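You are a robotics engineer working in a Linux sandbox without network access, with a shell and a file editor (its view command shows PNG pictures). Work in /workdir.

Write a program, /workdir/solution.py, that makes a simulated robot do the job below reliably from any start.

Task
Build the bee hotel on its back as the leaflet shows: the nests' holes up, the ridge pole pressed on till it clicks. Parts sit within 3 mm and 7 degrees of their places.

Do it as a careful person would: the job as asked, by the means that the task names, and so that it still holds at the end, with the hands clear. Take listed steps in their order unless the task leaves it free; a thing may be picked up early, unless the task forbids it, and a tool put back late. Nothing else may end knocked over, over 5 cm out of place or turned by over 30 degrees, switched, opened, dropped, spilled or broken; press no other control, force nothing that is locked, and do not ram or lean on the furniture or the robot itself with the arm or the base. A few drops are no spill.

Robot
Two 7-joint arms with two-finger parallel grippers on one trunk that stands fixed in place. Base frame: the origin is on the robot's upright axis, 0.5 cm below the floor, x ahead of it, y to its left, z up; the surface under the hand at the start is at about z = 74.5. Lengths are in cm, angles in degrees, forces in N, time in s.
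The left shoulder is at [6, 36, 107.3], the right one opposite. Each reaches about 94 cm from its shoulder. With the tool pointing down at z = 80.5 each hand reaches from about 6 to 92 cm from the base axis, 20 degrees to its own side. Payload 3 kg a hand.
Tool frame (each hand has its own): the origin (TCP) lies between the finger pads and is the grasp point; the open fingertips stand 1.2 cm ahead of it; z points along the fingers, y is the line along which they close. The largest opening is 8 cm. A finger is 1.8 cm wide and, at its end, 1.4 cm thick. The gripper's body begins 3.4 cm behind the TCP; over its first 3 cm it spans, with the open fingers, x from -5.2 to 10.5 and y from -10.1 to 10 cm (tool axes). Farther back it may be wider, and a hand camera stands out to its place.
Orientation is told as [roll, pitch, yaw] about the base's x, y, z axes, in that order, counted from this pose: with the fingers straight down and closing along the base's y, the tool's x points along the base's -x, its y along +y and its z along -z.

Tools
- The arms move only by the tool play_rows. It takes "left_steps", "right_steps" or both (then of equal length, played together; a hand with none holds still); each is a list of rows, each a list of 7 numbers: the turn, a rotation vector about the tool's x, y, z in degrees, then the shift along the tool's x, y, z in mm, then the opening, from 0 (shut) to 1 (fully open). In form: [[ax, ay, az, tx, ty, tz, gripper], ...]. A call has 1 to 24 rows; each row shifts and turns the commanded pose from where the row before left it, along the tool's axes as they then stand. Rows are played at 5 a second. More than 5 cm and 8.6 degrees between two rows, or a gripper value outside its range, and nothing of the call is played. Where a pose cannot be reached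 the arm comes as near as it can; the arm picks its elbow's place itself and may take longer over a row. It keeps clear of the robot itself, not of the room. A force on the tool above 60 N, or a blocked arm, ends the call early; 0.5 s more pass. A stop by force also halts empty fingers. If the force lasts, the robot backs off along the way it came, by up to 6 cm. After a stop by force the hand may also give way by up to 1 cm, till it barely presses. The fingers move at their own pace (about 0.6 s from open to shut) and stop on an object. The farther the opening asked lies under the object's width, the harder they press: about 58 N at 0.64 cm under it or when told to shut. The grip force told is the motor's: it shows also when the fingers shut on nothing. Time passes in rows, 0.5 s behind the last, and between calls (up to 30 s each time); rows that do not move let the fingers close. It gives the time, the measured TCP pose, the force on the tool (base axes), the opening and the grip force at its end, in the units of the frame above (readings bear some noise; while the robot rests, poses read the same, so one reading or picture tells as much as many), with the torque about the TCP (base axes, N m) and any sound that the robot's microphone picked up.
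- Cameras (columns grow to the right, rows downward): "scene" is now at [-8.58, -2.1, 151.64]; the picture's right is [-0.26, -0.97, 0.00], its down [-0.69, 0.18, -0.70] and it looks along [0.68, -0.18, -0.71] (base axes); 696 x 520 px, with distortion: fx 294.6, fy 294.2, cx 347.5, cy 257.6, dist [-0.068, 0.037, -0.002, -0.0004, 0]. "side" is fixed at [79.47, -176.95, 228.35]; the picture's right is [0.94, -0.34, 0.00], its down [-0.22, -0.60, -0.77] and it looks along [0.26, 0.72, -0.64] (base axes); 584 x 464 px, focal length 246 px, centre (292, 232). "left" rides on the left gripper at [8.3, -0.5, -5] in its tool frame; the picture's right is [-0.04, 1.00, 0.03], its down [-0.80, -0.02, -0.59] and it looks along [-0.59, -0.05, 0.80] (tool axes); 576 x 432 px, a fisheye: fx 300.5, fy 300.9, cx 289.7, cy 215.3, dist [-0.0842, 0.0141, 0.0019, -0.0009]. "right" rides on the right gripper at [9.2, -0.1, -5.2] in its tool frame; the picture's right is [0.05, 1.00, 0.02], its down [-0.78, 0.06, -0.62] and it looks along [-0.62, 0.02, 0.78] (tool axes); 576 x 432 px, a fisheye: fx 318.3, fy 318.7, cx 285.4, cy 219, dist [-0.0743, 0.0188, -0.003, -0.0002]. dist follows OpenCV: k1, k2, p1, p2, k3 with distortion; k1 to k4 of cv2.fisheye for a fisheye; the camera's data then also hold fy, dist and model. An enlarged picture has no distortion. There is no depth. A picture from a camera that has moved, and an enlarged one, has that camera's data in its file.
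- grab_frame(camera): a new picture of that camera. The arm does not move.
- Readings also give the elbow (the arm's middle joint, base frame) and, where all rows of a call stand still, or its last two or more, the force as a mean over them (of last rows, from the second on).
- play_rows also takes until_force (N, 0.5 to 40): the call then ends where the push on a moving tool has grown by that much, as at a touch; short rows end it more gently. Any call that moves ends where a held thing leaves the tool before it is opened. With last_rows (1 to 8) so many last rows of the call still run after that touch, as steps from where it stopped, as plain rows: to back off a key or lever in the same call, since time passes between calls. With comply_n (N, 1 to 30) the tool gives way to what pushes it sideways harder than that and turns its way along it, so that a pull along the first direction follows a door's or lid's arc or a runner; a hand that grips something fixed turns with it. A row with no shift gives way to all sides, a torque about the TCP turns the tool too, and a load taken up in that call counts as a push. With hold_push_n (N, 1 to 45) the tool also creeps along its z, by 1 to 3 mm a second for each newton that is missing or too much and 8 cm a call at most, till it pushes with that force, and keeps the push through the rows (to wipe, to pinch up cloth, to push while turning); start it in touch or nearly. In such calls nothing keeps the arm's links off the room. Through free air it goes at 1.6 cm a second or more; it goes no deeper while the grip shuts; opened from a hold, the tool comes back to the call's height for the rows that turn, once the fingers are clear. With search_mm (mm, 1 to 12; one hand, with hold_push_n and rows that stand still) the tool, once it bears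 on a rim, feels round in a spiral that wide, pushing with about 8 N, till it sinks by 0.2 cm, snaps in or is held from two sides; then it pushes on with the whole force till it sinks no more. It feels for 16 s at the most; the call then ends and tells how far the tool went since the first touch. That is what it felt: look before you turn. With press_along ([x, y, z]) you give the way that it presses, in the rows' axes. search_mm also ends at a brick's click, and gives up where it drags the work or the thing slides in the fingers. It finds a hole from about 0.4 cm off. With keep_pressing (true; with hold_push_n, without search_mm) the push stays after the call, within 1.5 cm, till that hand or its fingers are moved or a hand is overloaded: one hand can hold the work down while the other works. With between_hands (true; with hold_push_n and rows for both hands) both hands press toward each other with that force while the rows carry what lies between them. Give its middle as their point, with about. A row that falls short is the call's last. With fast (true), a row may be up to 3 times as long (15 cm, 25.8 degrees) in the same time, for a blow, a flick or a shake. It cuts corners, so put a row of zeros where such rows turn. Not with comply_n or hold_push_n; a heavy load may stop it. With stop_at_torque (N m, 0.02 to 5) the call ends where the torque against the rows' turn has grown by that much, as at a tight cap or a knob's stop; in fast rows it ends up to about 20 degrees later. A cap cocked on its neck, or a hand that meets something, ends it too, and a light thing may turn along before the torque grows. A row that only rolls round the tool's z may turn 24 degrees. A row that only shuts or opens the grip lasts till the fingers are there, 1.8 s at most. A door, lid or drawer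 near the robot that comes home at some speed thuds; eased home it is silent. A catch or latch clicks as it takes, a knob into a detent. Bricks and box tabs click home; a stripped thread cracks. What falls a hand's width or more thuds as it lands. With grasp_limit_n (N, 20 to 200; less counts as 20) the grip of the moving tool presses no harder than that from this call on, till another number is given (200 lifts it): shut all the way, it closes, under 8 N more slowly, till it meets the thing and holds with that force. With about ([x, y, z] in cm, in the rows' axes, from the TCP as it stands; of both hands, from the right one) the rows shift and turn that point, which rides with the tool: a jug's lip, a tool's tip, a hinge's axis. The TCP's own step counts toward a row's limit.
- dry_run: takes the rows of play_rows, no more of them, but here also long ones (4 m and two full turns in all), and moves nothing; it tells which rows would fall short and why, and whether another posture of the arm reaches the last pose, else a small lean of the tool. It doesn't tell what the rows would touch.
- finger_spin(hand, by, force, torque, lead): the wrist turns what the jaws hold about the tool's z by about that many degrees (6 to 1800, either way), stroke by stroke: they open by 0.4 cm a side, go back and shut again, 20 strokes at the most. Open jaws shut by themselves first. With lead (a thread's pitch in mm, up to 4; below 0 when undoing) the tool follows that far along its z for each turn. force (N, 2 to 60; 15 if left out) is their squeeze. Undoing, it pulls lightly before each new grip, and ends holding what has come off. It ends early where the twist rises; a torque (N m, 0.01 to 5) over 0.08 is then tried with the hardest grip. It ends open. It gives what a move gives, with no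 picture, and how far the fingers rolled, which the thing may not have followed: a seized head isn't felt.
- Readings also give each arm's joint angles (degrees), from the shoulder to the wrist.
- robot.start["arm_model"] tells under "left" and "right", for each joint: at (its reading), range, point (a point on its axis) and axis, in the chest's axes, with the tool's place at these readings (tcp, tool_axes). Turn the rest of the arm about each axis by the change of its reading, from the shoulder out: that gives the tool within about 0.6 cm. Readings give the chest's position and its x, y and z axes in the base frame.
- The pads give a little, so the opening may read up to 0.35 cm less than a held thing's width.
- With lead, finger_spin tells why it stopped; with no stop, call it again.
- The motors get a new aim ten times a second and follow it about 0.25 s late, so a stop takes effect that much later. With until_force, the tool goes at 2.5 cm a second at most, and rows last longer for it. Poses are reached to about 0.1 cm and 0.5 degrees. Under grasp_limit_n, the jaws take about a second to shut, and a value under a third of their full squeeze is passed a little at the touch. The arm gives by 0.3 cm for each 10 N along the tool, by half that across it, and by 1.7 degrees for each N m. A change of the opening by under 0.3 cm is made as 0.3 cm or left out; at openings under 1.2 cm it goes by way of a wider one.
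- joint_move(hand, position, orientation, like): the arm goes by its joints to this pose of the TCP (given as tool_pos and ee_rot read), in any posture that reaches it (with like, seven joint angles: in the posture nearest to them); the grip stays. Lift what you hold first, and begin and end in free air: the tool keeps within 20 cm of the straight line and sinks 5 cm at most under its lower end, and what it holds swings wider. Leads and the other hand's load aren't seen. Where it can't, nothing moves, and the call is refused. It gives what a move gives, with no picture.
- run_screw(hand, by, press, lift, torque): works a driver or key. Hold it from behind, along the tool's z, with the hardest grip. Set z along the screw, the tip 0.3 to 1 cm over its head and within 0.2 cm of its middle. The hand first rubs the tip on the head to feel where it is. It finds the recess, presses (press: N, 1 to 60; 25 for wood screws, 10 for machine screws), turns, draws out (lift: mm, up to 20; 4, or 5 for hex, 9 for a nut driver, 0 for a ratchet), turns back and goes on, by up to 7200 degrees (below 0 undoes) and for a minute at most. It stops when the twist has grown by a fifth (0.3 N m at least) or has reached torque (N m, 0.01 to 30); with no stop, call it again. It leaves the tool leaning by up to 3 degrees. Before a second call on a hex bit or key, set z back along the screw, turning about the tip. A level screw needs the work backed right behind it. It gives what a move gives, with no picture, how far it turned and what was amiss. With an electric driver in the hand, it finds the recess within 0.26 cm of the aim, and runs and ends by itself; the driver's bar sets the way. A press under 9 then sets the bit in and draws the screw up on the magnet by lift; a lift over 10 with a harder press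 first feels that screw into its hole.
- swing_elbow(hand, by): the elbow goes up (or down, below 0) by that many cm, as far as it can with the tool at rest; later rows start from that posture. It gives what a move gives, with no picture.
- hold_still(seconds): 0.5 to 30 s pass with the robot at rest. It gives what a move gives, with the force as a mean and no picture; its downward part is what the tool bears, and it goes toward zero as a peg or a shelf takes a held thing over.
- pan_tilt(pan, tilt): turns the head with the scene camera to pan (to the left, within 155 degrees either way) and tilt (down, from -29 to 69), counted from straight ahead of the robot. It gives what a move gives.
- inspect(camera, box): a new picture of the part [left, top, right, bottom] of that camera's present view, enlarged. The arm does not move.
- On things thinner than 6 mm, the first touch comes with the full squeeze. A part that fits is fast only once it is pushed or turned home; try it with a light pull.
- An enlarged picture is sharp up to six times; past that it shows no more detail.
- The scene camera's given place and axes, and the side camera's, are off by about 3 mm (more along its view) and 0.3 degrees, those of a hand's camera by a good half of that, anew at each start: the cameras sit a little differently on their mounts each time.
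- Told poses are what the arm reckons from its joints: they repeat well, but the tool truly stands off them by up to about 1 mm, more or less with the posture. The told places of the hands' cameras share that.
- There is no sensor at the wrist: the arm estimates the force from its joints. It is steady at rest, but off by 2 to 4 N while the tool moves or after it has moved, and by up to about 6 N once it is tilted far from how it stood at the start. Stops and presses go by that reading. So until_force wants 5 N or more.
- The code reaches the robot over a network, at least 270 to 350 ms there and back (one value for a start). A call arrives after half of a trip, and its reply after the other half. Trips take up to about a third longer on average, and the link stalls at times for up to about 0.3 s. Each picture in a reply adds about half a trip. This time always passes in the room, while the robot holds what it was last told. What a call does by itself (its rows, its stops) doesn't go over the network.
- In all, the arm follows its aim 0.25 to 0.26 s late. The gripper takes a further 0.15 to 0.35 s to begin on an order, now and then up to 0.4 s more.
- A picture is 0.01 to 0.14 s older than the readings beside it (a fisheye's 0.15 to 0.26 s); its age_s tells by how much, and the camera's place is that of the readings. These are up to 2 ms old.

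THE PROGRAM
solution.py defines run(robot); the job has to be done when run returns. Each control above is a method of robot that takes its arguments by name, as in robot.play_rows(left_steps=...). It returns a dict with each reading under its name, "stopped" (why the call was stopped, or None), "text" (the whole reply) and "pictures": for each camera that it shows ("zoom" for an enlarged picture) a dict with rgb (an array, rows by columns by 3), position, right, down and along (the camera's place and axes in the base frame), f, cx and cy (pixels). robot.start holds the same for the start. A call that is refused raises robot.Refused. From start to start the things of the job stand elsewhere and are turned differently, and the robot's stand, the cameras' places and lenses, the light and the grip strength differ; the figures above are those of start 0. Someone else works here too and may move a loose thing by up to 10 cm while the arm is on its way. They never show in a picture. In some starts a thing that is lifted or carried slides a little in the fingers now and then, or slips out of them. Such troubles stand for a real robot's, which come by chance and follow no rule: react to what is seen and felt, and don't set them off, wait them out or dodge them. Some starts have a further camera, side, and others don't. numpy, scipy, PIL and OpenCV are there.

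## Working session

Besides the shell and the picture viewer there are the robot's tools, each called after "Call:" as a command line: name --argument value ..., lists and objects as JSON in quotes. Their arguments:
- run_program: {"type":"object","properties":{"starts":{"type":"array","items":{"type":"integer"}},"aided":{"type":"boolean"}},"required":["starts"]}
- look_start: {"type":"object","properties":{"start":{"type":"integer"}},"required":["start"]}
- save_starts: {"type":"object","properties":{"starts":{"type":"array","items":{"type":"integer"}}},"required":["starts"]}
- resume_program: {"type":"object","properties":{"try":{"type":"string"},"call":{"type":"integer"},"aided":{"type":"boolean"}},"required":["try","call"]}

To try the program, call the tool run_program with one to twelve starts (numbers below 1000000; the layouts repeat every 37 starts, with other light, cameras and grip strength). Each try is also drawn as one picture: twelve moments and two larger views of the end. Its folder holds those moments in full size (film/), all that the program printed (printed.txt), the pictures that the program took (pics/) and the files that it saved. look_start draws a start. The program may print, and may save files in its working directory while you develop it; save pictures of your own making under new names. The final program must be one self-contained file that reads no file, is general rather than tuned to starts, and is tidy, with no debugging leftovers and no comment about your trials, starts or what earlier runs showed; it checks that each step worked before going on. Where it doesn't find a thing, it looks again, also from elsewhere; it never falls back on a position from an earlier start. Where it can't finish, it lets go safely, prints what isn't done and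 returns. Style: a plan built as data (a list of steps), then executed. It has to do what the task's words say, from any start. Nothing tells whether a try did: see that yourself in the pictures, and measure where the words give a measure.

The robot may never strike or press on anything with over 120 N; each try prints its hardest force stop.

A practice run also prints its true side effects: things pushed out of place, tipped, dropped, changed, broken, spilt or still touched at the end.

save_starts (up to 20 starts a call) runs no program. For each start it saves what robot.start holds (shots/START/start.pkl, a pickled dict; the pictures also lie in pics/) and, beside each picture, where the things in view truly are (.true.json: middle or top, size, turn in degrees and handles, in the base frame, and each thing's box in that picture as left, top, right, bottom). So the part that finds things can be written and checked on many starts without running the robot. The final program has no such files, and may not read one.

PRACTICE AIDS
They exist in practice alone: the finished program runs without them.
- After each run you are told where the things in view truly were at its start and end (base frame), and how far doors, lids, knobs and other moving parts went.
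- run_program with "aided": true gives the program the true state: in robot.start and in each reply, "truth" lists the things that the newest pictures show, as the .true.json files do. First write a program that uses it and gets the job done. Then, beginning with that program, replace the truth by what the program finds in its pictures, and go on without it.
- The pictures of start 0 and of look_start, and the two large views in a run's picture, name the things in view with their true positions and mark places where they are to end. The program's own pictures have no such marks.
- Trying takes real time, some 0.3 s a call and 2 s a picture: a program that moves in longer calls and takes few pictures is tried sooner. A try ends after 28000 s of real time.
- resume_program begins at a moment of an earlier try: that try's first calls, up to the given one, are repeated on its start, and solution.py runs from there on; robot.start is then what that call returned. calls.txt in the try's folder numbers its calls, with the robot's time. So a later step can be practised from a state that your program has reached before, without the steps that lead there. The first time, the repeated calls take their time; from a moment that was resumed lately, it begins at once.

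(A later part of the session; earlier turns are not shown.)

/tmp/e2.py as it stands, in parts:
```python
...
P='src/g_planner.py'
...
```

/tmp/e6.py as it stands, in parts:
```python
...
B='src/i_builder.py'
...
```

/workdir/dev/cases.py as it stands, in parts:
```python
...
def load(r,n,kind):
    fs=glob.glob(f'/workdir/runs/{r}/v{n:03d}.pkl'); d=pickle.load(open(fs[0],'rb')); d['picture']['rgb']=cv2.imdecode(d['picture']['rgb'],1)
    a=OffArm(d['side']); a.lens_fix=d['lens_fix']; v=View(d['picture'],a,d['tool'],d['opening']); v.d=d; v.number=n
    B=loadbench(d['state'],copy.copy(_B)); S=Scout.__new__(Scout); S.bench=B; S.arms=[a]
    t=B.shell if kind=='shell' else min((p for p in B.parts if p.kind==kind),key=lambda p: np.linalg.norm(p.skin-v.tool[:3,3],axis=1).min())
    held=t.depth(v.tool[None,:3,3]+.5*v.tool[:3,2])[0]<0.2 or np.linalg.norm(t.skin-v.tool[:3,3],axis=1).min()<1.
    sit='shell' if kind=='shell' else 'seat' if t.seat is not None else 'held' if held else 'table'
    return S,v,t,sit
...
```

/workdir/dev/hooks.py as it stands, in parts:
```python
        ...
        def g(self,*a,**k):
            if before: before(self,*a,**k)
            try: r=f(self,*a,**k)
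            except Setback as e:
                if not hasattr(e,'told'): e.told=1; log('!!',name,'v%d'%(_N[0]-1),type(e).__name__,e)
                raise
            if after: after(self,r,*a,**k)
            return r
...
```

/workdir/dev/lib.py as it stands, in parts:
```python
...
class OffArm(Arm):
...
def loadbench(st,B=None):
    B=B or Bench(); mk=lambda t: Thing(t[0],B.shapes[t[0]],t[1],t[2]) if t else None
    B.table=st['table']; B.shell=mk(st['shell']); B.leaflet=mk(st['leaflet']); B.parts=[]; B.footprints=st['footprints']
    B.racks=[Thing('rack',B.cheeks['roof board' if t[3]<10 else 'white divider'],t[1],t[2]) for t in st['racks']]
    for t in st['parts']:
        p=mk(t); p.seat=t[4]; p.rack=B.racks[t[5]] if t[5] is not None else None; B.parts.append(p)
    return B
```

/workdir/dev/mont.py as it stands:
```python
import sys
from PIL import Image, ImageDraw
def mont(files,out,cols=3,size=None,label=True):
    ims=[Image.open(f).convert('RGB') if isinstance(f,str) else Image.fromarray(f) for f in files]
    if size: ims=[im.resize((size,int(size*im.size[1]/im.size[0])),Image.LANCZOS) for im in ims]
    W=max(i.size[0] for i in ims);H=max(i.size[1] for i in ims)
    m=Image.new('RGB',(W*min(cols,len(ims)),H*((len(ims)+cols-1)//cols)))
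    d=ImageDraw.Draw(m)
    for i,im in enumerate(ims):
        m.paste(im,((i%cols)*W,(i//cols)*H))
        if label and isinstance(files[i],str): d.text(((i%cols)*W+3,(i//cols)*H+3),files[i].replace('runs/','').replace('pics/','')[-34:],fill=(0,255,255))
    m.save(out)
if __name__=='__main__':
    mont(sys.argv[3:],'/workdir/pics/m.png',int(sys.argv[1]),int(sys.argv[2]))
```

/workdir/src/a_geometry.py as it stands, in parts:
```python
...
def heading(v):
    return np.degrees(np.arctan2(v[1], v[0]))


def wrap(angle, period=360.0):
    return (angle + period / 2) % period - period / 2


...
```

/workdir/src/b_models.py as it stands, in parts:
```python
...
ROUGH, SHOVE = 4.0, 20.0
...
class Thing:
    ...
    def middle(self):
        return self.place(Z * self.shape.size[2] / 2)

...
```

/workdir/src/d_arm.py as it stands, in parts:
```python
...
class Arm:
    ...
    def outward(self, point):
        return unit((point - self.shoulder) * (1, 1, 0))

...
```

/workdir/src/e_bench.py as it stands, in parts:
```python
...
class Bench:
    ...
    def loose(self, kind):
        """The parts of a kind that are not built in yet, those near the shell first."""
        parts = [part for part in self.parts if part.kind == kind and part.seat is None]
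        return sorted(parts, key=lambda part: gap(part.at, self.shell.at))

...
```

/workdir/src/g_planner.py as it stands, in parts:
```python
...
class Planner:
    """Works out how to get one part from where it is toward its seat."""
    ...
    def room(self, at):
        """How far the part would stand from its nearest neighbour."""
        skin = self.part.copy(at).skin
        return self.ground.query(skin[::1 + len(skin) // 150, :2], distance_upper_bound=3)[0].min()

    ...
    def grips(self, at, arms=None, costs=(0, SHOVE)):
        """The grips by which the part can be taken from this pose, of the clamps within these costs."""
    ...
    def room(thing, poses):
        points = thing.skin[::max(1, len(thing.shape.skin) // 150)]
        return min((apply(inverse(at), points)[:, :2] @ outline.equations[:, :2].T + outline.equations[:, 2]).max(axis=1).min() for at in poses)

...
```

```bash
cd /workdir && cat src/i_builder.py; cat dev/hooks.py; cat dev/ev.sh dev/cx.sh
```

```text
# ---------------------------------------------------------------------------- building

ATTEMPTS = 8
SQUEEZE = 0.6         # the jaws press with full force when asked to shut by this much more
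CLICK_TRAVEL = 0.9    # the last stretch of the pole's way, which takes a firm push
# The part that was put in last, and the tool pose from which it is checked.
Placed = namedtuple("Placed", "step part arm tool")


class Builder(Scout):
    """Carries out the plan."""

    placed = None

    def reach_for(self, thing, grip, opening):
        """Looks at a thing from close above, and lowers the fingers to their place."""
        arm = grip.arm

        def above(by):
            return shifted(thing.at @ inverse(grip.hold), Z * by)

        arm.asked = min(FULL_OPENING, opening)
        self.travel(arm, above(5), meeting=self.holder(thing))
        thing.at = self.refit(thing, [arm.look()], self.plays(thing))
        if arm.can_go(above(0)) and arm.feel(above(3.5), above(0)):
            arm.settle(above(0), within=0.12)
        if gap(arm.tool, above(0)) > 0.4:
            raise Setback(f"the fingers did not get down beside the {thing.kind}")

    def shove(self, part, hop):
        arm, way = hop.grip.arm, hop.goal[:3, 3] - part.at[:3, 3]
        self.reach_for(part, hop.grip, 0.0)
        arm.feel(shifted(arm.tool, way + 1.5 * unit(way)), force=12)
        part.at = hop.goal
        arm.rise(6)

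    def grasp(self, thing, grip):
        arm, width = grip.arm, grip.clamp.width * thing.scale
        self.reach_for(thing, grip, width + PICK_GAP)
        arm.open_to(0)
        if abs(arm.opening + 0.1 - width) > 0.2 + (0.55 if grip.clamp.cost >= ROUGH else 0.08) * width:
            arm.open_to(max(width, arm.opening) + PICK_GAP)
            raise Lost(f"the fingers missed the {thing.kind}", thing)
        arm.asked = max(0.0, arm.opening - SQUEEZE)
        hold = grip.hold @ inverse(thing.at) @ swung(thing, grip)
        clamp = Clamp(grip.clamp.tips, grip.clamp.yaw, (arm.opening + 0.1) / thing.scale, grip.clamp.cost)
        arm.load, arm.grip = thing, Grip(0.0, arm, hold, clamp)

    def pick(self, part, grip):
        arm, giver = grip.arm, self.holder(part)
        self.grasp(part, grip)
        part.rack = None
        if giver:
            self.let_go(giver, PICK_GAP)
            giver.move(giver.tool @ pose(-Z * 14), stride=2.0)
        else:
            arm.rise(2.5)
        if grip.clamp.cost >= ROUGH:
            part.at = self.refit(part, [arm.look()], TURNED, pose(arm.tool[:3, 3]))
            arm.grip = arm.grip._replace(hold=inverse(arm.tool) @ part.at)

    def let_go(self, arm, clear_by):
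        arm.load = None
        arm.open_to(arm.opening + 0.1 + clear_by)

    def sits_as_known(self, arm, views):
        """Sees how the load sits in the fingers; if it has slid far, its way has to be planned anew."""
        part, before = arm.load, arm.grip.hold
        part.at = self.refit(part, views, IN_FINGERS, arm.tool)
        arm.grip = arm.grip._replace(hold=inverse(arm.tool) @ part.at)
        return gap(inverse(before), inverse(arm.grip.hold)) < 0.45 and angle_between(before, arm.grip.hold) < 4

    def carry(self, arm, goal):
        for _ in range(2):
            self.travel(arm, goal @ inverse(arm.grip.hold))
            if self.sits_as_known(arm, [arm.look()]):
                break

    def set_down(self, arm, goal):
        self.carry(arm, shifted(goal, Z * 2))
        arm.settle(shifted(goal @ inverse(arm.grip.hold), Z * 1.5), within=0.15)
        arm.feel(shifted(goal @ inverse(arm.grip.hold), -Z * 0.15), force=6, stride=0.2)
        self.let_go(arm, PICK_GAP)
        arm.rise(4)

    def insert(self, arm, step, hop):
        """Lines the part up over its seat, feels it in and lets it go."""
        bench, part, arm.heard_click = self.bench, arm.load, False

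        def over_seat(height, aside=0.0):
            return bench.in_shell(shifted(hop.goal, Z * (height - FLOOR) + aside * step.seat[:3, 1]))

        def tool_at(*place):
            return over_seat(*place) @ inverse(arm.grip.hold)

        def left_to(height):
            return part.at[2, 3] - over_seat(height)[2, 3]

        top = FLOOR + ROOF[2] + 1.0
        self.travel(arm, tool_at(top, 4 * bool(step.aside)))
        if not self.sits_as_known(arm, self.views_at_shell(arm, part)):
            return
        way = [tool_at(height, step.aside) for height in (top - 0.3, step.entry + 0.5)]
        if not arm.can_go(tool_at(FLOOR + hop.short)) or not arm.feel(*way):
            raise Setback(f"the {part.kind} did not get down to its seat")
        if not self.sits_as_known(arm, self.views_at_shell(arm, part)):
            return
        arm.settle(tool_at(step.entry + 0.35))
        if not arm.feel(shifted(arm.tool, -Z * left_to(step.entry - 0.7)), force=6, stride=0.15):
            arm.push_down(9, search_mm=3)
            if left_to(step.entry - 0.5) > 0 or angle_between(part.at, over_seat(FLOOR)) > 2.5:
                raise Setback(f"the {part.kind} did not find its way in")
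        end = FLOOR + max(hop.short, CLICK_TRAVEL * step.clicks)
        for force, within in ((12, 0.05), (25, 0.4)):
            if left_to(end) > within:
                arm.feel(shifted(arm.tool, -Z * (left_to(end) + 0.15 * (end == FLOOR))), force=force, stride=0.3)
        if left_to(end) > 1.0:
            raise Setback(f"the {part.kind} stuck on its way down")
        self.let_go(arm, SNUG_GAP if step.snug else RELEASE_GAP)
        part.seat, part.at = hop.goal, over_seat(FLOOR)
        self.placed = Placed(step, part, arm, shifted(arm.tool, Z * 5))
        arm.rise(5)

    def press(self, arm, part, clicks):
        """Presses a part home with the shut fingers; tells how far it is felt to stand proud."""
        top = part.place((*part.shape.corners[:, :2].mean(axis=0), part.shape.size[2]))
        tools = [turn(-less * lean_of(arm.tool)) @ arm.tool for less in (0, 0.4, 0.7, 1)]
        tools = [shifted(tool, top - apply(tool, (np.clip(-6 * tool[2, 0], -0.9, 0.9), 0, FINGERTIP))) for tool in tools]
        planner = Planner(self.bench, self.arms, part)
        home = [tool for tool in tools if tool is tools[0] or planner.strain(arm, tool, 0.0) < 2.5][-1]
        arm.asked = 0.0
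        arm.move(shifted(home, Z * 3.3), stride=0.5)
        arm.settle(shifted(home, Z * 3.0))
        arm.feel(shifted(home, -Z * 0.3), stride=0.25)
        for force in (20, 35, 45):
            if not arm.heard_click and (clicks or arm.tool[2, 3] > home[2, 3] + 0.1):
                arm.push_down(force)
        proud = arm.tool[2, 3] - home[2, 3]
        arm.rise(3.5)
        return proud

    def height_over_seat(self, arm, part):
        """Looks whether a part is in its seat, and how far it stands proud."""
        views = self.views_at_shell(arm, part)
        seen = self.refit(part, views, IN_SEAT, part.at)
        return (apply(seen, part.shape.corners) - apply(part.at, part.shape.corners))[:, 2].max()

    def make_fast(self, step, part, arm, tool):
        if gap(arm.tool, tool) > 1:
            self.travel(arm, tool)
        if step.clicks or self.height_over_seat(arm, part) > 0.18:
            felt, seen = self.press(arm, part, step.clicks), self.height_over_seat(arm, part)
            if (max if step.clicks and not arm.heard_click else min)(felt, seen) > 0.25:
                raise Setback(f"the {part.kind} does not go home")

    def next_move(self, step):
        """The part to carry next for a step, and its hop."""
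        for arm in self.arms:
            if arm.load:
                planner = Planner(self.bench, self.arms, arm.load)
                hop = (arm.load.kind == step.kind and planner.next_hop(step, arm.grip)) or planner.aside(arm.grip)
                if not hop:
                    raise Setback(f"there is no free place for the {arm.load.kind}")
                return arm.load, hop
        for part in self.bench.loose(step.kind):
            if not part.known_way_up:
                self.find_way_up(part)
        part, hop = next_move(self.bench, self.arms, step)
        if not hop:
            raise Lost(f"no {step.kind} is to be had")
        return part, hop

    def build(self, step):
        """One step of the plan, from wherever its part is now."""
        for _ in range(14):
            if self.placed and self.placed.step is step:
                return self.make_fast(*self.placed)
            part, hop = self.next_move(step)
            arm = hop.grip.arm
            if hop.to == "shove":
                self.shove(part, hop)
            elif not arm.load:
                self.pick(part, hop.grip)
                if part.kind != step.kind:
                    self.set_down(arm, hop.goal)
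            elif hop.to == "table":
                self.set_down(arm, hop.goal)
            elif hop.to == "hand":
                self.carry(arm, hop.goal)
                self.pick(part, hop.next)
            else:
                self.insert(arm, step, hop)
        raise Setback(f"the {step.kind} got no nearer to its seat")

    def put_aside(self, part, keep_free=np.zeros((0, 3))):
        """Stands a part on a free spot, from the hand or from where it is."""
        for _ in range(2):
            arm = self.holder(part)
            hop = Planner(self.bench, self.arms, part, keep_free).aside(arm and arm.grip)
            if not hop:
                raise Setback(f"there is no free place for the {part.kind}")
            if arm:
                return self.set_down(arm, hop.goal)
            self.pick(part, hop.grip)

    def give_up(self, arm):
        """Lowers whatever the hand holds till it rests, over a free spot if there is one, and lets it go."""
        for x, y in Planner(self.bench, self.arms, arm.load).free_spots():
            tool = tool_pose((x, y, self.bench.table + 12), heading(arm.outward((x, y, 0))))
            if arm.reaches(shifted(tool, -Z * 10)):
                self.travel(arm, tool)
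                break
        arm.feel(shifted(arm.tool, Z * (self.bench.table + 1.5 - arm.tool[2, 3])), force=6)
        self.let_go(arm, 2 * PICK_GAP)
        arm.rise(8)

    def place_shell(self, steps):
        """Slides the shell to where these steps are in reach, if they are not."""
        bench = self.bench
        for arm in self.arms:
            if arm.load:
                self.put_aside(arm.load)
        drag = plan_drag(bench, self.arms, steps)
        if drag:
            arm = drag.grip.arm
            for part in drag.in_the_way:
                self.put_aside(part, drag.swept)
            self.grasp(bench.shell, drag.grip)
            arrived = arm.feel(*(at @ inverse(drag.grip.hold) for at in drag.way), force=25, stride=1.0)
            self.let_go(arm, PICK_GAP)
            arm.rise(8)
            self.check_shell(arm.look())
            if not arrived:
                raise Lost("the shell met something on its way")

    def recover(self, trouble):
        """Takes the working hand clear after a setback, and looks round afresh if something is lost."""
        bench, thing = self.bench, trouble.thing
        for arm in self.arms:
            arm.play([])
            if not thing:
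                arm.mishaps.append(arm.tool)
            if arm.tool[2, 3] < bench.table + 16:
                arm.rise(min(7, bench.table + 17 - arm.tool[2, 3]))
            if arm.wound_up():
                self.park(arm)
            if thing and thing is arm.load:
                self.give_up(arm)
        if thing in bench.parts and thing.seat is None:
            bench.forget(thing)
        if isinstance(trouble, Lost):
            self.survey()

    def insist(self, action, *arguments):
        trouble = None
        for _ in range(ATTEMPTS):
            try:
                if trouble:
                    self.recover(trouble)
                return action(*arguments)
            except Setback as setback:
                trouble = setback
        raise trouble

    def prepare(self):
        self.insist(self.survey)
        self.insist(self.place_shell, PLAN)
        for arm in self.arms:
            if not arm.gauged:
                self.insist(self.gauge, arm)

    def stand_clear(self):
        for action, arm in itertools.product((self.park, self.give_up, self.park), self.arms):
            try:
                if arm.load or action == self.park:
                    action(arm)
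            except (Setback, arm.robot.Refused) as trouble:
                print(f"The hands may not be clear: {trouble}.")


def run(robot):
    builder, left = Builder(robot), list(PLAN)
    try:
        builder.prepare()
        while left:
            builder.insist(builder.build, left[0])
            left.pop(0)
        print("The bee hotel is built.")
    except (Setback, robot.Refused) as trouble:
        print(f"Stopped, as {trouble}. Not built in: {', '.join(step.kind for step in left)}.")
    builder.stand_clear()

# ---- dev hooks
import pickle as _pk, time as _time, os as _os
np.set_printoptions(precision=2, suppress=True, linewidth=170)
_LOG = open('log.txt', 'w'); _N = [0]; _T0 = _time.time(); _LAST = {'t': 0}
def log(*a): print('[%4.0f|%4.0f]' % (_time.time() - _T0, _LAST['t']), *a, file=_LOG, flush=True)
def desc(T): return '(%.2f %.2f %.2f|yaw %.1f tilt %.1f)' % (*T[:3, 3], heading(T[:3, 0]), np.degrees(np.arccos(np.clip(T[2, 2], -1, 1))))
_look = Arm.look
_STATE = [lambda: None]; _BENCH=[]
def _dlook(self, points=None, tag=None):
    v = _look(self, points); v.number = _N[0]; _N[0] += 1
    p = dict(v.picture); p['rgb'] = cv2.imencode('.png', np.asarray(p['rgb']))[1]
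    _pk.dump(dict(picture=p, side=self.side, tool=v.tool, opening=v.opening, lens_fix=self.lens_fix, tag=tag, state=_STATE[0](), joints=self.read('joint angles')), open('v%03d.pkl' % v.number, 'wb'))
    return v
Arm.look = _dlook
def _state(B):
    f=lambda t: t and (t.kind,t.at,t.scale,t.shape.size[0],t.seat,B.racks.index(t.rack) if t.rack in B.racks else None)
    return dict(table=B.table,shell=f(B.shell),leaflet=f(B.leaflet),parts=[f(t) for t in B.parts],racks=[f(t) for t in B.racks],footprints=B.footprints)
_binit = Bench.__init__
def _dbinit(self):
    _binit(self); _BENCH[:]=[self]; _STATE[0]=lambda: _state(self)
Bench.__init__ = _dbinit
_play = Arm.play
def _dplay(self, rows, **o):
    ok=_play(self, rows, **o); r=self.reply; _LAST['t']=r['t']
    extra={k:v for k,v in r.items() if not k.startswith(('left_','right_','chest','head')) and 'joints allow' not in k and k not in ('t','text','pictures','stopped')}
    if o or not ok or extra or not rows: log('    play',self.side[0],len(rows),{k:v for k,v in o.items() if k!='press_along'} or '',desc(self.tool@POINTING_DOWN),'F',self.read('force'),'open',self.read('opening'),(r['stopped'] or '').split(': ',1)[-1].split(';')[0].replace('the force on the tool changed by as much as was asked','TOUCH'),{k:v for k,v in extra.items() if 'stopped' not in k} or '')
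    return ok
Arm.play=_dplay

if 'Builder' in globals():
    def _wrap(cls,name,before=None,after=None):
        f=getattr(cls,name)
        def g(self,*a,**k):
            if before: before(self,*a,**k)
            try: r=f(self,*a,**k)
            except Setback as e:
                if not hasattr(e,'told'): e.told=1; log('!!',name,'v%d'%(_N[0]-1),type(e).__name__,e)
                raise
            if after: after(self,r,*a,**k)
            return r
        setattr(cls,name,g)
    def _rel(a,b): return '%s %s'%((inverse(a)@b)[:3,3],turn_between(a,b).round(1))
    def _refit(self,r,thing,views,plays,frame=None):
        o=self.bench.things(but=thing)+[Hand(a.tool,a.opening) for a in self.arms if a.load]; f=pose(thing.middle) if frame is None else frame
        log('  refit',thing.kind,'v%d'%views[0].number,_rel(f,r@inverse(thing.at)@f),*[('%s %d'%(np.array(match(thing.copy(r),v,o)),len(v.edges(thing.copy(r),o).points))) for v in views])
    _wrap(Scout,'call_witness',after=lambda s,r,h,p: log('  witness',s.witness and (desc(s.witness.tool@POINTING_DOWN),s.witness.read('joint angles'))))
    _wrap(Arm,'unwind',before=lambda s,g: log('  unwind',s.side,s.read('joint angles')),after=lambda s,r,g: log('   ->',s.read('joint angles')))
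    _wrap(Scout,'refit',after=_refit)
    _wrap(Scout,'gauge',after=lambda s,r,arm: log('gauge',arm.side,desc(s.bench.shell.at),round(s.bench.shell.scale,4),_rel(np.eye(4),arm.lens_fix)))
    def _surveyed(s,r):
        log('survey done; missing',s.bench.missing())
        if not _os.path.exists('bench.pkl'): _pk.dump((_state(s.bench),{a.side:a.lens_fix for a in s.arms}),open('bench.pkl','wb'))
    _wrap(Scout,'survey',after=_surveyed)
    _wrap(Builder,'build',before=lambda s,step: log('STEP',[k for k,p in enumerate(PLAN) if p is step],step.kind))
    _wrap(Planner,'next_hop',after=lambda s,h,step,held=None: s.bench is _BENCH[0] and log('  hop',s.part.middle,h and (h.to,h.grip.arm.side,'cost %.1f short %.2f'%(h.cost,h.short),'pitch %.0f'%np.degrees(np.arcsin(np.clip((s.part.at@inverse(h.grip.hold))[2,0],-1,1))),desc(h.goal))))
    _wrap(Arm,'settle',after=lambda s,r,goal,**k: log('    settled',_rel(goal,s.tool)))
    _wrap(Builder,'let_go',before=lambda s,arm,c: log('  let go at',desc(inverse(s.bench.shell.at)@arm.load.at),'F',arm.read('force')))
    _wrap(Builder,'recover',before=lambda s,t: log('!!! RECOVER',type(t).__name__,t))
    _wrap(Builder,'height_over_seat',after=lambda s,r,arm,part: log('  proud %.2f'%r))
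    _wrap(Builder,'press',after=lambda s,r,*a: log('  felt %.2f'%r))
    _wrap(Builder,'put_aside',before=lambda s,part,*a: log('  aside',part.kind,part.middle))
    _wrap(Builder,'give_up',before=lambda s,a: log('  give up'))
    _wrap(Scout,'find_way_up',after=lambda s,r,pole: log('  bore',pole.known_way_up,desc(pole.at)))
    _pd=plan_drag
    def plan_drag(b,a,s):
        d=_pd(b,a,s); log('drag',d and (desc(b.shell.at),desc(d.way[-1]),d.grip.arm.side,[p.kind for p in d.in_the_way])); return d
    _run=run
    def run(robot):
        try: _run(robot); log('END')
        except Exception:
            import traceback; log('CRASH',traceback.format_exc()); print('CRASH')

#!/bin/bash
# ev.sh PREFIX [max]: the setbacks of each try of a batch, repeats folded
for d in /workdir/runs/$1*; do echo "== $(basename $d)"; grep '\] !! \|CRASH' $d/log.txt | sed 's/^\[ *[0-9]*| *\([0-9]*\)\] !! [a-z_]* /\1 /; s/Setback //' | awk '{k=$0; sub(/^[0-9]* v[0-9]* /,"",k); if(k==p){printf " +%s",$2} else {printf "%s%s",(NR>1?"\n":""),$0}; p=k} END{print ""}' | cut -c1-170 | head -${2:-14}; done
#!/bin/bash
# cx.sh RUN PATTERN BEFORE AFTER [width]: log lines round the first match
grep -v "settled\|unwind\|   ->\|play . 0  (3[34]\.[0-9]* -*5[78]\." /workdir/runs/$1/log.txt | grep -B$3 -A$4 -m1 "$2" | sed 's/^\[ *[0-9]*|/[/; s/until_force/uf/; s/  */ /g' | cut -c1-${5:-170}; echo
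```

```bash
cd /workdir && ls runs | tail -15; dev/ev.sh 020 12; cat dev/lib.py dev/t10.py dev/t32.py dev/t27.py dev/ed.py; ls dev dev/L | head -120
```

```text
017_start151
017_start153
017_start155
017_start158
019_start148
019_start153
019_start191
020_start186
020_start191
020_start195
020_start196
020_start199
020_start206
021_start195
L
== 020_start186
179 v26 Lost the shell is not where it should be
1154 v135 Lost no ridge pole is to be had +v145 +v155 +v165 +v175 +v185 +v195 +v205
== 020_start191
176 v24 Lost the drilled log slipped out of the fingers +v103
1055 v123 Lost no drilled log is to be had +v133 +v143 +v153 +v163 +v173 +v183 +v193
== 020_start195
462 v59 Lost the green divider slipped out of the fingers
606 v77 Lost the nest block is not where it should be
1055 v127 Lost the gable block slipped out of the fingers
1303 v157 the left arm fell short +v157 +v157 +v157 +v157 +v157 +v157 +v157
== 020_start196
523 v64 Lost the nest block slipped out of the fingers
698 v82 Lost the nest block is not where it should be +v94 +v106 +v118 +v130 +v142
1876 v202 Lost the hotel is not where it should be +v209
1938 v209 the roof board did not get down to its seat +v211
1965 v213 Lost the hotel is not where it should be
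1978 v213 the roof board did not get down to its seat
1984 v215 Lost the hotel is not where it should be
1996 v215 the roof board did not get down to its seat
2003 v217 Lost the hotel is not where it should be
2016 v217 the roof board did not get down to its seat
2022 v219 Lost the hotel is not where it should be
2036 v219 the roof board did not get down to its seat +v221
== 020_start199
509 v64 Lost the nest block is not where it should be
1163 v131 the fingers did not get down beside the ridge pole
1190 v133 Lost the ridge pole slipped out of the fingers
1415 v163 Lost no ridge pole is to be had +v193 +v223 +v253 +v283 +v313
== 020_start206
809 v107 Lost the roof board slipped out of the fingers
import glob,json,sys,time,os,pickle,types
sys.path.insert(0,'/workdir/dev')
from mont import mont
for _f in sorted(glob.glob('/workdir/src/[a-y]_*.py')): exec(compile(open(_f).read(),_f,'exec'))
np.set_printoptions(precision=2,suppress=True,linewidth=160)
class FakeArm:
    def __init__(s): s.lens_fix=np.eye(4)
class NoHand:
    def hides(s,e,p): return np.zeros(len(p),bool)
def oldview(png,arm):
    c=json.load(open(png[:-4]+'.json')); c['rgb']=cv2.imread(png)[...,::-1].copy()
    told=pose(c['position'],np.column_stack([c[k] for k in ('right','down','along')]))
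    told[:3,:3]=Rotation.from_matrix(told[:3,:3]).as_matrix()
    v=View(c,arm,told@pose((0,0,-60)),8.); v.name=png; return v
def truth(s):
    seen={}
    for f in glob.glob(f'/workdir/shots/{s%37}/pics/*.true.json'):
        for t in json.load(open(f))['things']: seen[(t['name'],tuple(t['centre']))]=t
    return list(seen.values())
def nearest(view,px,n,w):
    o,c=view.crossings(px,n,w); i=np.arange(len(px)),(c*np.exp(-(o/w)**2)).argmax(1); return o[i],c[i]
def draw(view,things,others=(),k=1,crop=False,gamma=.7):
    im=(255*(np.asarray(view.picture['rgb'])/255.)**gamma).astype('uint8')
    im=cv2.resize(im,None,fx=k,fy=k,interpolation=cv2.INTER_CUBIC); al=[]
    for t in things:
        p,px,n,_,_=view.edges(t,[o for o in [*things,*others] if o is not t])
        if not len(p): continue
        off,cl=nearest(view,px,n,3)
        for q,o,c in zip(px,off,cl):
            cv2.circle(im,tuple(np.round(((q+.5)*k-.5)*16).astype(int).tolist()),22,(0,255,255) if abs(o)<1.2 and c>.4 else (255,0,255),-1,cv2.LINE_AA,4)
        al.append(px)
    if crop and al:
        a=np.vstack(al)*k; c=(a.min(0)+a.max(0))/2; r=np.ptp(a,axis=0).max()/2+12*k
        im=cv2.getRectSubPix(im,(int(2*r),int(2*r)),tuple(map(float,c)))
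    return im
def desc(T): return '(%.2f %.2f %.2f | yaw %.1f tilt %.1f)'%(*T[:3,3],heading(T[:3,0]),np.degrees(np.arccos(np.clip(T[2,2],-1,1))))

class OffArm(Arm):
    def __init__(s,side):
        s.side=side; s.sign=1 if side=='left' else -1; s.shoulder=np.array([6,36*s.sign,107.3]); s.lens_fix=np.eye(4); s.asked=8.; s.load=None; s.mishaps=[]
def loadviews(folder,numbers=None,fix=False):
    arms={h:OffArm(h) for h in ('left','right')}; out=[]
    fs=sorted(glob.glob(folder+'/**/v[0-9][0-9][0-9].pkl',recursive=True))
    for f in fs:
        n=int(f[-7:-4])
        if numbers is not None and n not in numbers and n>1: continue
        d=pickle.load(open(f,'rb')); d['picture']['rgb']=cv2.imdecode(d['picture']['rgb'],1); a=arms[d['side']]
        v=View(d['picture'],a,d['tool'],d['opening']); v.number=n; v.tag=d['tag']; v.d=d
        if not hasattr(a,'sight'): a.sight=v
        if fix: a.lens_fix=d['lens_fix']
        if numbers is None or n in numbers: out.append(v)
    return out,arms

def loadbench(st,B=None):
    B=B or Bench(); mk=lambda t: Thing(t[0],B.shapes[t[0]],t[1],t[2]) if t else None
    B.table=st['table']; B.shell=mk(st['shell']); B.leaflet=mk(st['leaflet']); B.parts=[]; B.footprints=st['footprints']
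    B.racks=[Thing('rack',B.cheeks['roof board' if t[3]<10 else 'white divider'],t[1],t[2]) for t in st['racks']]
    for t in st['parts']:
        p=mk(t); p.seat=t[4]; p.rack=B.racks[t[5]] if t[5] is not None else None; B.parts.append(p)
    return B
from lib import *
from t8 import simulate
from plot import plan
ims=[]
for f in sys.argv[1:]:
    st,fx=pickle.load(open(f'/workdir/runs/{f}/bench.pkl','rb')); B=loadbench(st); arms=[OffArm('left'),OffArm('right')]
    B.footprints=np.vstack([B.footprints,B.shell.place(B.shell.shape.corners)[:,:2]])
    t0=time.time(); d=plan_drag(B,arms,PLAN); t1=time.time()-t0
    ims.append(plan(B,[B.shell.copy(d.way[-1]).skin] if d else [],f))
    msg=''
    if d:
        msg='%s %.0f %s %s'%((d.way[-1]-B.shell.at)[:2,3],turn_between(B.shell.at,d.way[-1])[2],d.grip.arm.side,[p.kind[:4] for p in d.in_the_way])
        for p in d.in_the_way:
            P=Planner(B,arms,p,d.swept); h=P.to_table(P.grips(p.at),cheapest)
            if h: p.at=h.goal
            else: msg+=' STUCK'
        B.shift_shell(d.way[-1])
    print(f,'%.0fs'%t1,msg,'|',simulate(B,False),flush=True)
mont(ims,'/workdir/pics/m.png',3,500)
from lib import *
import lib
for r in sys.argv[1:]:
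    f='/workdir/runs/'+r; vs,arms=loadviews(f,range(2,16)); vs=[v for v in vs if v.picture.get('model')!='fisheye'][:10]
    B=Bench(); _m=lib.match
    def m(t,v,o=()):
        x=_m(t,v,o); print(v.number,desc(t.at),np.array(x)); return x
    lib.match=m; B.find_shell(vs); lib.match=_m
# find_parts on the logged survey views, against the truth
from lib import *
for r in sys.argv[1:]:
    f='/workdir/runs/'+r; st,fx=pickle.load(open(f+'/bench.pkl','rb'))
    vs,arms=loadviews(f,range(2,16)); vs=[v for v in vs if v.picture.get('model')!='fisheye'][:10]
    for h in arms: arms[h].lens_fix=fx[h]
    B=loadbench(st); old=B.parts; B.parts=[]; B.racks=[]; t0=time.time(); B.find_parts(vs)
    new=[p for p in B.parts if not any(o.kind==p.kind and np.linalg.norm(o.middle-p.middle)<1 for o in old)]
    gone=[p for p in old if not any(o.kind==p.kind and np.linalg.norm(o.middle-p.middle)<1 for o in B.parts)]
    print(r,len(vs),'%.0fs'%(time.time()-t0),B.missing(),'new',[(p.kind,p.middle) for p in new],'gone',[(p.kind,p.middle) for p in gone],flush=True)
def sub(path, old, new, count=1):
    path='/workdir/'+path; s=open(path).read()
    assert s.count(old)>=1, ('NOT FOUND', path, old[:70])
    assert count==0 or s.count(old)==count, ('MANY', path, old[:70], s.count(old))
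    open(path,'w').write(s.replace(old,new))
def between(path, start, end, new):
    path='/workdir/'+path; s=open(path).read(); a=s.index(start); b=s.index(end,a) if end else len(s)
    open(path,'w').write(s[:a]+new+s[b:])
dev:
ba.py
base0.py
build.sh
cases.pkl
cases.py
cx.sh
ed.py
ev.sh
fix009.pkl
hooks.py
kin.py
leaf.py
lg.sh
lib.py
mkbench.py
mkresume.py
mont.py
p1.py
p2.py
p3.py
p4.py
plot.py
show.py
t1.py
t10.py
t11.py
t12.py
t13.py
t14.py
t2.py
t20.py
t21.py
t22.py
t23.py
t24.py
t25.py
t26.py
t27.py
t28.py
t29.py
t3.py
t30.py
t31.py
t32.py
t4.py
t5.py
t6.py
t7.py
t8.py
t9.py
tri.py
x_kin.py
x_model.py
x_resume.py
x_survey.py
x_tail.pyls: cannot access 'dev/L': No such file or directory
```

```bash
cd /workdir/dev && cat t28.py plot.py t8.py t30.py t29.py; ls ../runs/L; python t32.py 020_start196
```

```text
from lib import *
from plot import plan
ims=[]
for f in sys.argv[1:]:
    st,fx=pickle.load(open(f'/workdir/runs/{f}/bench.pkl','rb')); B=loadbench(st); ims.append(plan(B,[],f))
mont(ims,'/workdir/pics/m.png',3,600)
from lib import *
COL={'red':(220,40,40),'green':(30,160,60),'blue':(40,80,220),'yellow':(230,200,0),'straw':(190,180,90),'wood':(150,100,50),'white':(130,130,130)}
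def plan(B,extra=(),title=''):
    k=4; im=np.full((100*k,160*k,3),255,np.uint8); P=lambda p:(int((75-p[1])*k),int((125-p[0])*k))
    for s in (1,-1):
        for r in (77,89): cv2.circle(im,P((6,36*s)),r*k,(200,200,255),1)
    for t in B.things():
        for p in t.skin: cv2.circle(im,P(p),0,COL[t.shape.colour] if t.kind!='rack' else (230,210,190),-1)
    for t in B.parts:
        for p in t.skin: cv2.circle(im,P(p),0,COL[t.shape.colour],-1)
    for pts in extra: cv2.polylines(im,[cv2.convexHull(np.array([P(p) for p in pts]))],True,(0,0,0),1)
    cv2.putText(im,title,(5,20),0,.6,(0,0,0),1); return im
if __name__=='__main__':
    mont([plan(loadbench(pickle.load(open(f'/workdir/runs/{f}/bench.pkl','rb'))[0]),title=f) for f in sys.argv[1:]],'/workdir/pics/m.png',2,640)
from lib import *
def simulate(B,verbose=True):
    arms=[OffArm('left'),OffArm('right')]; out=[]
    for p in B.parts: p.known_way_up=True
    for step in PLAN:
        held=None
        for n in range(6):
            t0=time.time()
            if held: hop=Planner(B,arms,part).next_hop(step,held)
            else: part,hop=next_move(B,arms,step)
            if not hop: out.append(step.kind+':FAIL(%s)'%[len(Planner(B,arms,p).grips(p.at)) for p in B.loose(step.kind)]); break
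            a=hop.grip.arm; tl=part.at@inverse(hop.grip.hold)
            if verbose: print('%-14s'%part.kind,part.middle,hop.to,a.side,'cost %.1f short %.2f pitch %.0f'%(hop.cost,hop.short,np.degrees(np.arcsin(tl[2,0]))),hop.grip.clamp.askew,desc(hop.goal),'%.1fs'%(time.time()-t0))
            if hop.cost>2.5 or hop.to!='seat': out.append('%s%s%.0f%s'%(part.kind[:2],a.side[0].upper() if hop.to=='seat' else '>'+hop.to[0],hop.cost,'~'*int(hop.grip.clamp.cost>=ROUGH)))
            if hop.to=='seat': part.seat=hop.goal; B.shift_shell(B.shell.at); break
            part.at=hop.goal; held=hop.next and hop.next._replace(cost=0)
    return ' '.join(out)
if __name__=='__main__':
  for f in sys.argv[1:]:
    st,fx=pickle.load(open(f'/workdir/runs/{f}/bench.pkl','rb')); print(f,simulate(loadbench(st),len(sys.argv)==2))
from lib import *
from plot import plan
def upto(f,k,shell=None):
    st,fx=pickle.load(open(f'/workdir/runs/{f}/bench.pkl','rb')); B=loadbench(st); arms=[OffArm('left'),OffArm('right')]
    B.footprints=np.vstack([B.footprints,B.shell.place(B.shell.shape.corners)[:,:2]])
    if shell: B.shift_shell(flat_pose(shell[0],shell[1],B.table,shell[2]))
    for p in B.parts: p.known_way_up=True
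    for s in PLAN[:k]:
        p=B.loose(s.kind)[0]; p.seat=s.seat; p.at=B.in_shell(s.seat)
    return B,arms,B.loose(PLAN[k].kind)[0]
if __name__=='__main__':
  ims=[]
  for f,sh in (('L/3',(64.1,-5.74,105)),('L/30',(58.17,-14.02,122))):
    B,arms,p=upto(f,13,sh); P=Planner(B,arms,p); G=P.grips(p.at)
    for g in G[:8]: print(g.arm.side,'%.1f'%g.cost,g.clamp.tips,g.clamp.askew,desc(p.at@inverse(g.hold)@POINTING_DOWN))
    sp=list(P.free_spots()); print(np.array(sp).T)
    def onward(gs):
        h=P.to_seat(gs,PLAN[13]); print('  onward',len(gs),h and h.cost); return h
    P.to_table(G,onward)
    for c,hold,cl in holds(p.shape,0,p.scale,False)[:3]:
        for a in arms:
            T=B.in_shell(shifted(PLAN[13].seat,Z*1.75))@inverse(hold); print(a.side,a.reaches(T),clearance(a,T,4.1*p.scale-.35,P.cloud),p.scale)
from lib import *
import lib
from t8 import simulate
f=sys.argv[1]
st,fx=pickle.load(open(f'/workdir/runs/{f}/bench.pkl','rb')); B=loadbench(st); arms=[OffArm('left'),OffArm('right')]
B.footprints=np.vstack([B.footprints,B.shell.place(B.shell.shape.corners)[:,:2]])
_rd=lib.rehearse_drag; _r=lib.rehearse; _nm=lib.next_move; L=[]
def nm(b,a,s):
    t0=time.time(); p,h=_nm(b,a,s); L.append('%s%s'%(s.kind[:2],'%s%s%.0f'%(h.to[0],h.grip.arm.side[0].upper(),h.cost) if h else ':FAIL')+('(%.0fs)'%(time.time()-t0))*(time.time()-t0>1)); return p,h
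def r(b,a,s):
    L.clear(); c=_r(b,a,s); print(f,desc(b.shell.at),'%.0f'%c,*L[4:]); return c
lib.rehearse=r; lib.next_move=nm
plan_drag(B,arms,PLAN)
0
1
10
11
12
13
14
15
16
17
18
19
2
20
21
22
23
24
25
26
27
28
29
3
30
31
32
33
34
35
36
4
5
6
7
8
9
13 (71.53 -15.96 74.31 | yaw 14.6 tilt 0.0) [0.64 0.97 1.  ]
13 (71.53 -15.95 74.31 | yaw 104.7 tilt 0.0) [0.68 0.97 1.  ]
13 (71.53 -15.95 74.31 | yaw -165.3 tilt 0.0) [0.57 0.97 1.  ]
13 (71.52 -15.97 74.31 | yaw -75.5 tilt 0.0) [0.78 0.95 1.  ]
14 (71.31 -15.87 74.33 | yaw 14.8 tilt 0.0) [0.61 0.98 1.  ]
14 (71.31 -15.87 74.33 | yaw 104.7 tilt 0.0) [0.61 0.98 1.  ]
14 (71.31 -15.87 74.33 | yaw -165.2 tilt 0.0) [0.58 0.97 1.  ]
14 (71.30 -15.88 74.33 | yaw -75.3 tilt 0.0) [0.74 0.97 1.  ]
11 (71.16 -16.16 74.33 | yaw 14.7 tilt 0.0) [0.57 1.   1.  ]
11 (71.17 -16.16 74.33 | yaw 104.8 tilt 0.0) [0.56 1.   1.  ]
11 (71.16 -16.15 74.33 | yaw -165.3 tilt 0.0) [0.6 1.  1. ]
11 (71.16 -16.16 74.33 | yaw -75.4 tilt 0.0) [0.73 1.   1.  ]
7 (70.93 -15.94 74.30 | yaw 14.5 tilt 0.0) [0.62 0.97 0.93]
7 (70.93 -15.94 74.30 | yaw 104.5 tilt 0.0) [0.67 0.95 0.88]
7 (70.93 -15.94 74.30 | yaw -165.5 tilt 0.0) [0.84 0.95 0.84]
7 (70.93 -15.94 74.30 | yaw -75.5 tilt 0.1) [0.82 0.95 0.91]
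```

```bash
cd /workdir/dev && python t28.py 020_start186 L/1 L/10 020_start199 L/14 020_start191 && tail -22 ../runs/020_start196/log.txt | cut -c1-200; cat > t33.py <<'E'
from lib import *
for n in range(37):
    st,fx=pickle.load(open(f'/workdir/runs/L/{n}/bench.pkl','rb')); B=loadbench(st); arms=[OffArm('left'),OffArm('right')]
    p=B.loose('ridge pole')[0]; P=Planner(B,arms,p); G=P.grips(p.at); S=[g for g in G if g.clamp.cost<ROUGH]
    a=min(arms,key=lambda a:np.linalg.norm((a.shoulder-p.middle)[:2]))
    print(n,p.middle[:2].round(),'d %.0f'%np.linalg.norm((a.shoulder-p.middle)[:2]),'off %.0f'%abs(wrap(heading(p.at[:3,2])-heading(a.outward(p.middle)),180)),'room %.1f'%P.room(p.at),len(G),len(S),'%.1f'%(G[0].cost if G else -1),end=' | ' if n%2==0 else '\n')
E
python t33.py
```

```text
[2018|2040]     play r 0  (45.77 -38.18 101.06|yaw 70.1 tilt 40.2) F [1.4 0.6 1.6] open 7.95  
[2018|2040] STEP [15] roof board
[2018|2040]   hop [ 57.76 -13.67  86.81] ('seat', 'left', 'cost 18.0 short 0.00', 'pitch 0', '(-5.84 10.46 1.40|yaw 32.0 tilt 0.0)')
[2025|2042]   refit hotel v220 [-0.01 -0.01 -0.01] [-0. -0.  0.] [0.48 0.85 0.84] 464
[2033|2042]   refit hotel v221 [-0.03 -0.01 -0.02] [0.  0.  0.1] [0.42 0.98 0.85] 320
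[2033|2042]   refit roof board v220 [ 0.11 -0.04 -0.05] [ 0.3  0.1 -0.1] [0.93 1.   0.89] 91 [0.85 0.99 0.87] 140
[2041|2056]     play l 19 {'until_force': 8.0} (57.85 -13.82 86.15|yaw -59.4 tilt 0.4) F [-0.2 -0.5  2. ] open 1.29 TOUCH 
[2041|2056] !! build v221 Setback the roof board did not get down to its seat
[2051|2068]   unwind right [-13.1 -39.4 -21.  145.1 -13.5  72.7 -25.7]
[2053|2070]     play r 0  (34.03 -58.01 112.32|yaw 0.1 tilt 0.3) F [ 0.9  1.6 -0.1] open 7.95  
[2053|2070]    -> [-13.1 -39.4 -21.  145.1 -13.5  72.7 -25.7]
[2053|2070]   give up
[2060|2079]     play l 34 {'until_force': 6} (51.84 50.01 74.75|yaw 0.0 tilt 0.1) F [ 0.2 -1.1  1.3] open 1.29  
[2060|2079]   let go at (57.72 18.04 -5.62|yaw 91.2 tilt 0.2) F [ 0.2 -1.1  1.3]
[2061|2081]     play l 0  (51.84 50.01 74.76|yaw 0.0 tilt 0.1) F [ 0.  -1.   1.9] open 4.19  {'heard': 'thud, thud'}
[2064|2087]   unwind left [-14.7 -39.2 -19.6 145.1 -12.9  72.8 -26.2]
[2065|2089]     play l 0  (33.99 58.02 112.36|yaw 0.0 tilt 0.1) F [ 0.5 -1.1 -0.7] open 4.19  
[2065|2089]    -> [ -7.5 -40.9 -25.4 144.8 -17.   73.9 -22.3]
[2065|2089]   unwind right [-13.1 -39.4 -21.  145.1 -13.5  72.7 -25.7]
[2066|2091]     play r 0  (34.00 -57.98 112.36|yaw 0.1 tilt 0.3) F [0.8 0.8 0.3] open 7.95  
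[2066|2091]    -> [-13.1 -39.5 -20.9 145.1 -13.5  72.8 -25.7]
[2066|2091] END
0 [72. -7.] d 73 off 24 room inf 193 28 0.5 | 1 [86.  4.] d 86 off 51 room 2.1 0 0 -1.0
2 [83.  7.] d 82 off 69 room inf 0 0 -1.0 | 3 [59. -1.] d 64 off 84 room inf 33 4 2.0
4 [56. 58.] d 54 off 54 room inf 188 26 0.0 | 5 [47. 35.] d 41 off 63 room 1.0 0 0 -1.0
6 [88. 34.] d 82 off 40 room inf 56 11 1.7 | 7 [55. 20.] d 51 off 42 room 2.3 17 0 6.7
8 [79. 24.] d 74 off 21 room inf 33 3 0.8 | 9 [82. 10.] d 80 off 88 room 2.2 0 0 -1.0
10 [86.  6.] d 85 off 69 room 1.1 0 0 -1.0 | 11 [60. 27.] d 55 off 87 room 2.1 22 0 6.6
12 [74. 40.] d 68 off 83 room inf 185 30 0.0 | 13 [77. 19.] d 73 off 85 room inf 157 33 0.0
14 [44. 14.] d 44 off 34 room 1.8 0 0 -1.0 | 15 [82. 20.] d 77 off 65 room inf 13 0 6.0
16 [69. 36.] d 63 off 81 room inf 151 22 0.8 | 17 [44. -4.] d 50 off 59 room inf 41 12 0.2
18 [81. 33.] d 75 off 76 room inf 139 28 0.0 | 19 [79. 11.] d 77 off 88 room 2.4 60 18 0.2
20 [83. 14.] d 80 off 29 room inf 41 9 1.1 | 21 [80.  2.] d 81 off 61 room inf 21 1 3.1
22 [74. 30.] d 68 off 14 room inf 45 10 0.8 | 23 [78. 34.] d 72 off 19 room inf 88 4 0.0
24 [84. 14.] d 81 off 63 room inf 49 8 2.5 | 25 [49. 36.] d 43 off 61 room 3.0 4 0 8.9
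26 [54. -1.] d 60 off 2 room inf 172 12 1.3 | 27 [79.  9.] d 78 off 0 room inf 13 4 1.0
28 [72. -8.] d 71 off 84 room 3.0 72 25 0.0 | 29 [65. 54.] d 61 off 48 room inf 165 25 0.0
30 [79.  4.] d 80 off 67 room inf 8 0 7.1 | 31 [74. 25.] d 69 off 38 room inf 48 6 0.7
32 [92. 14.] d 89 off 37 room inf 4 0 10.7 | 33 [66. 31.] d 61 off 29 room 2.9 8 0 6.5
34 [48. 15.] d 47 off 68 room inf 6 0 8.8 | 35 [76. 23.] d 71 off 88 room inf 174 32 0.0
36 [82.  9.] d 81 off 66 room inf 17 1 3.3 | 
```

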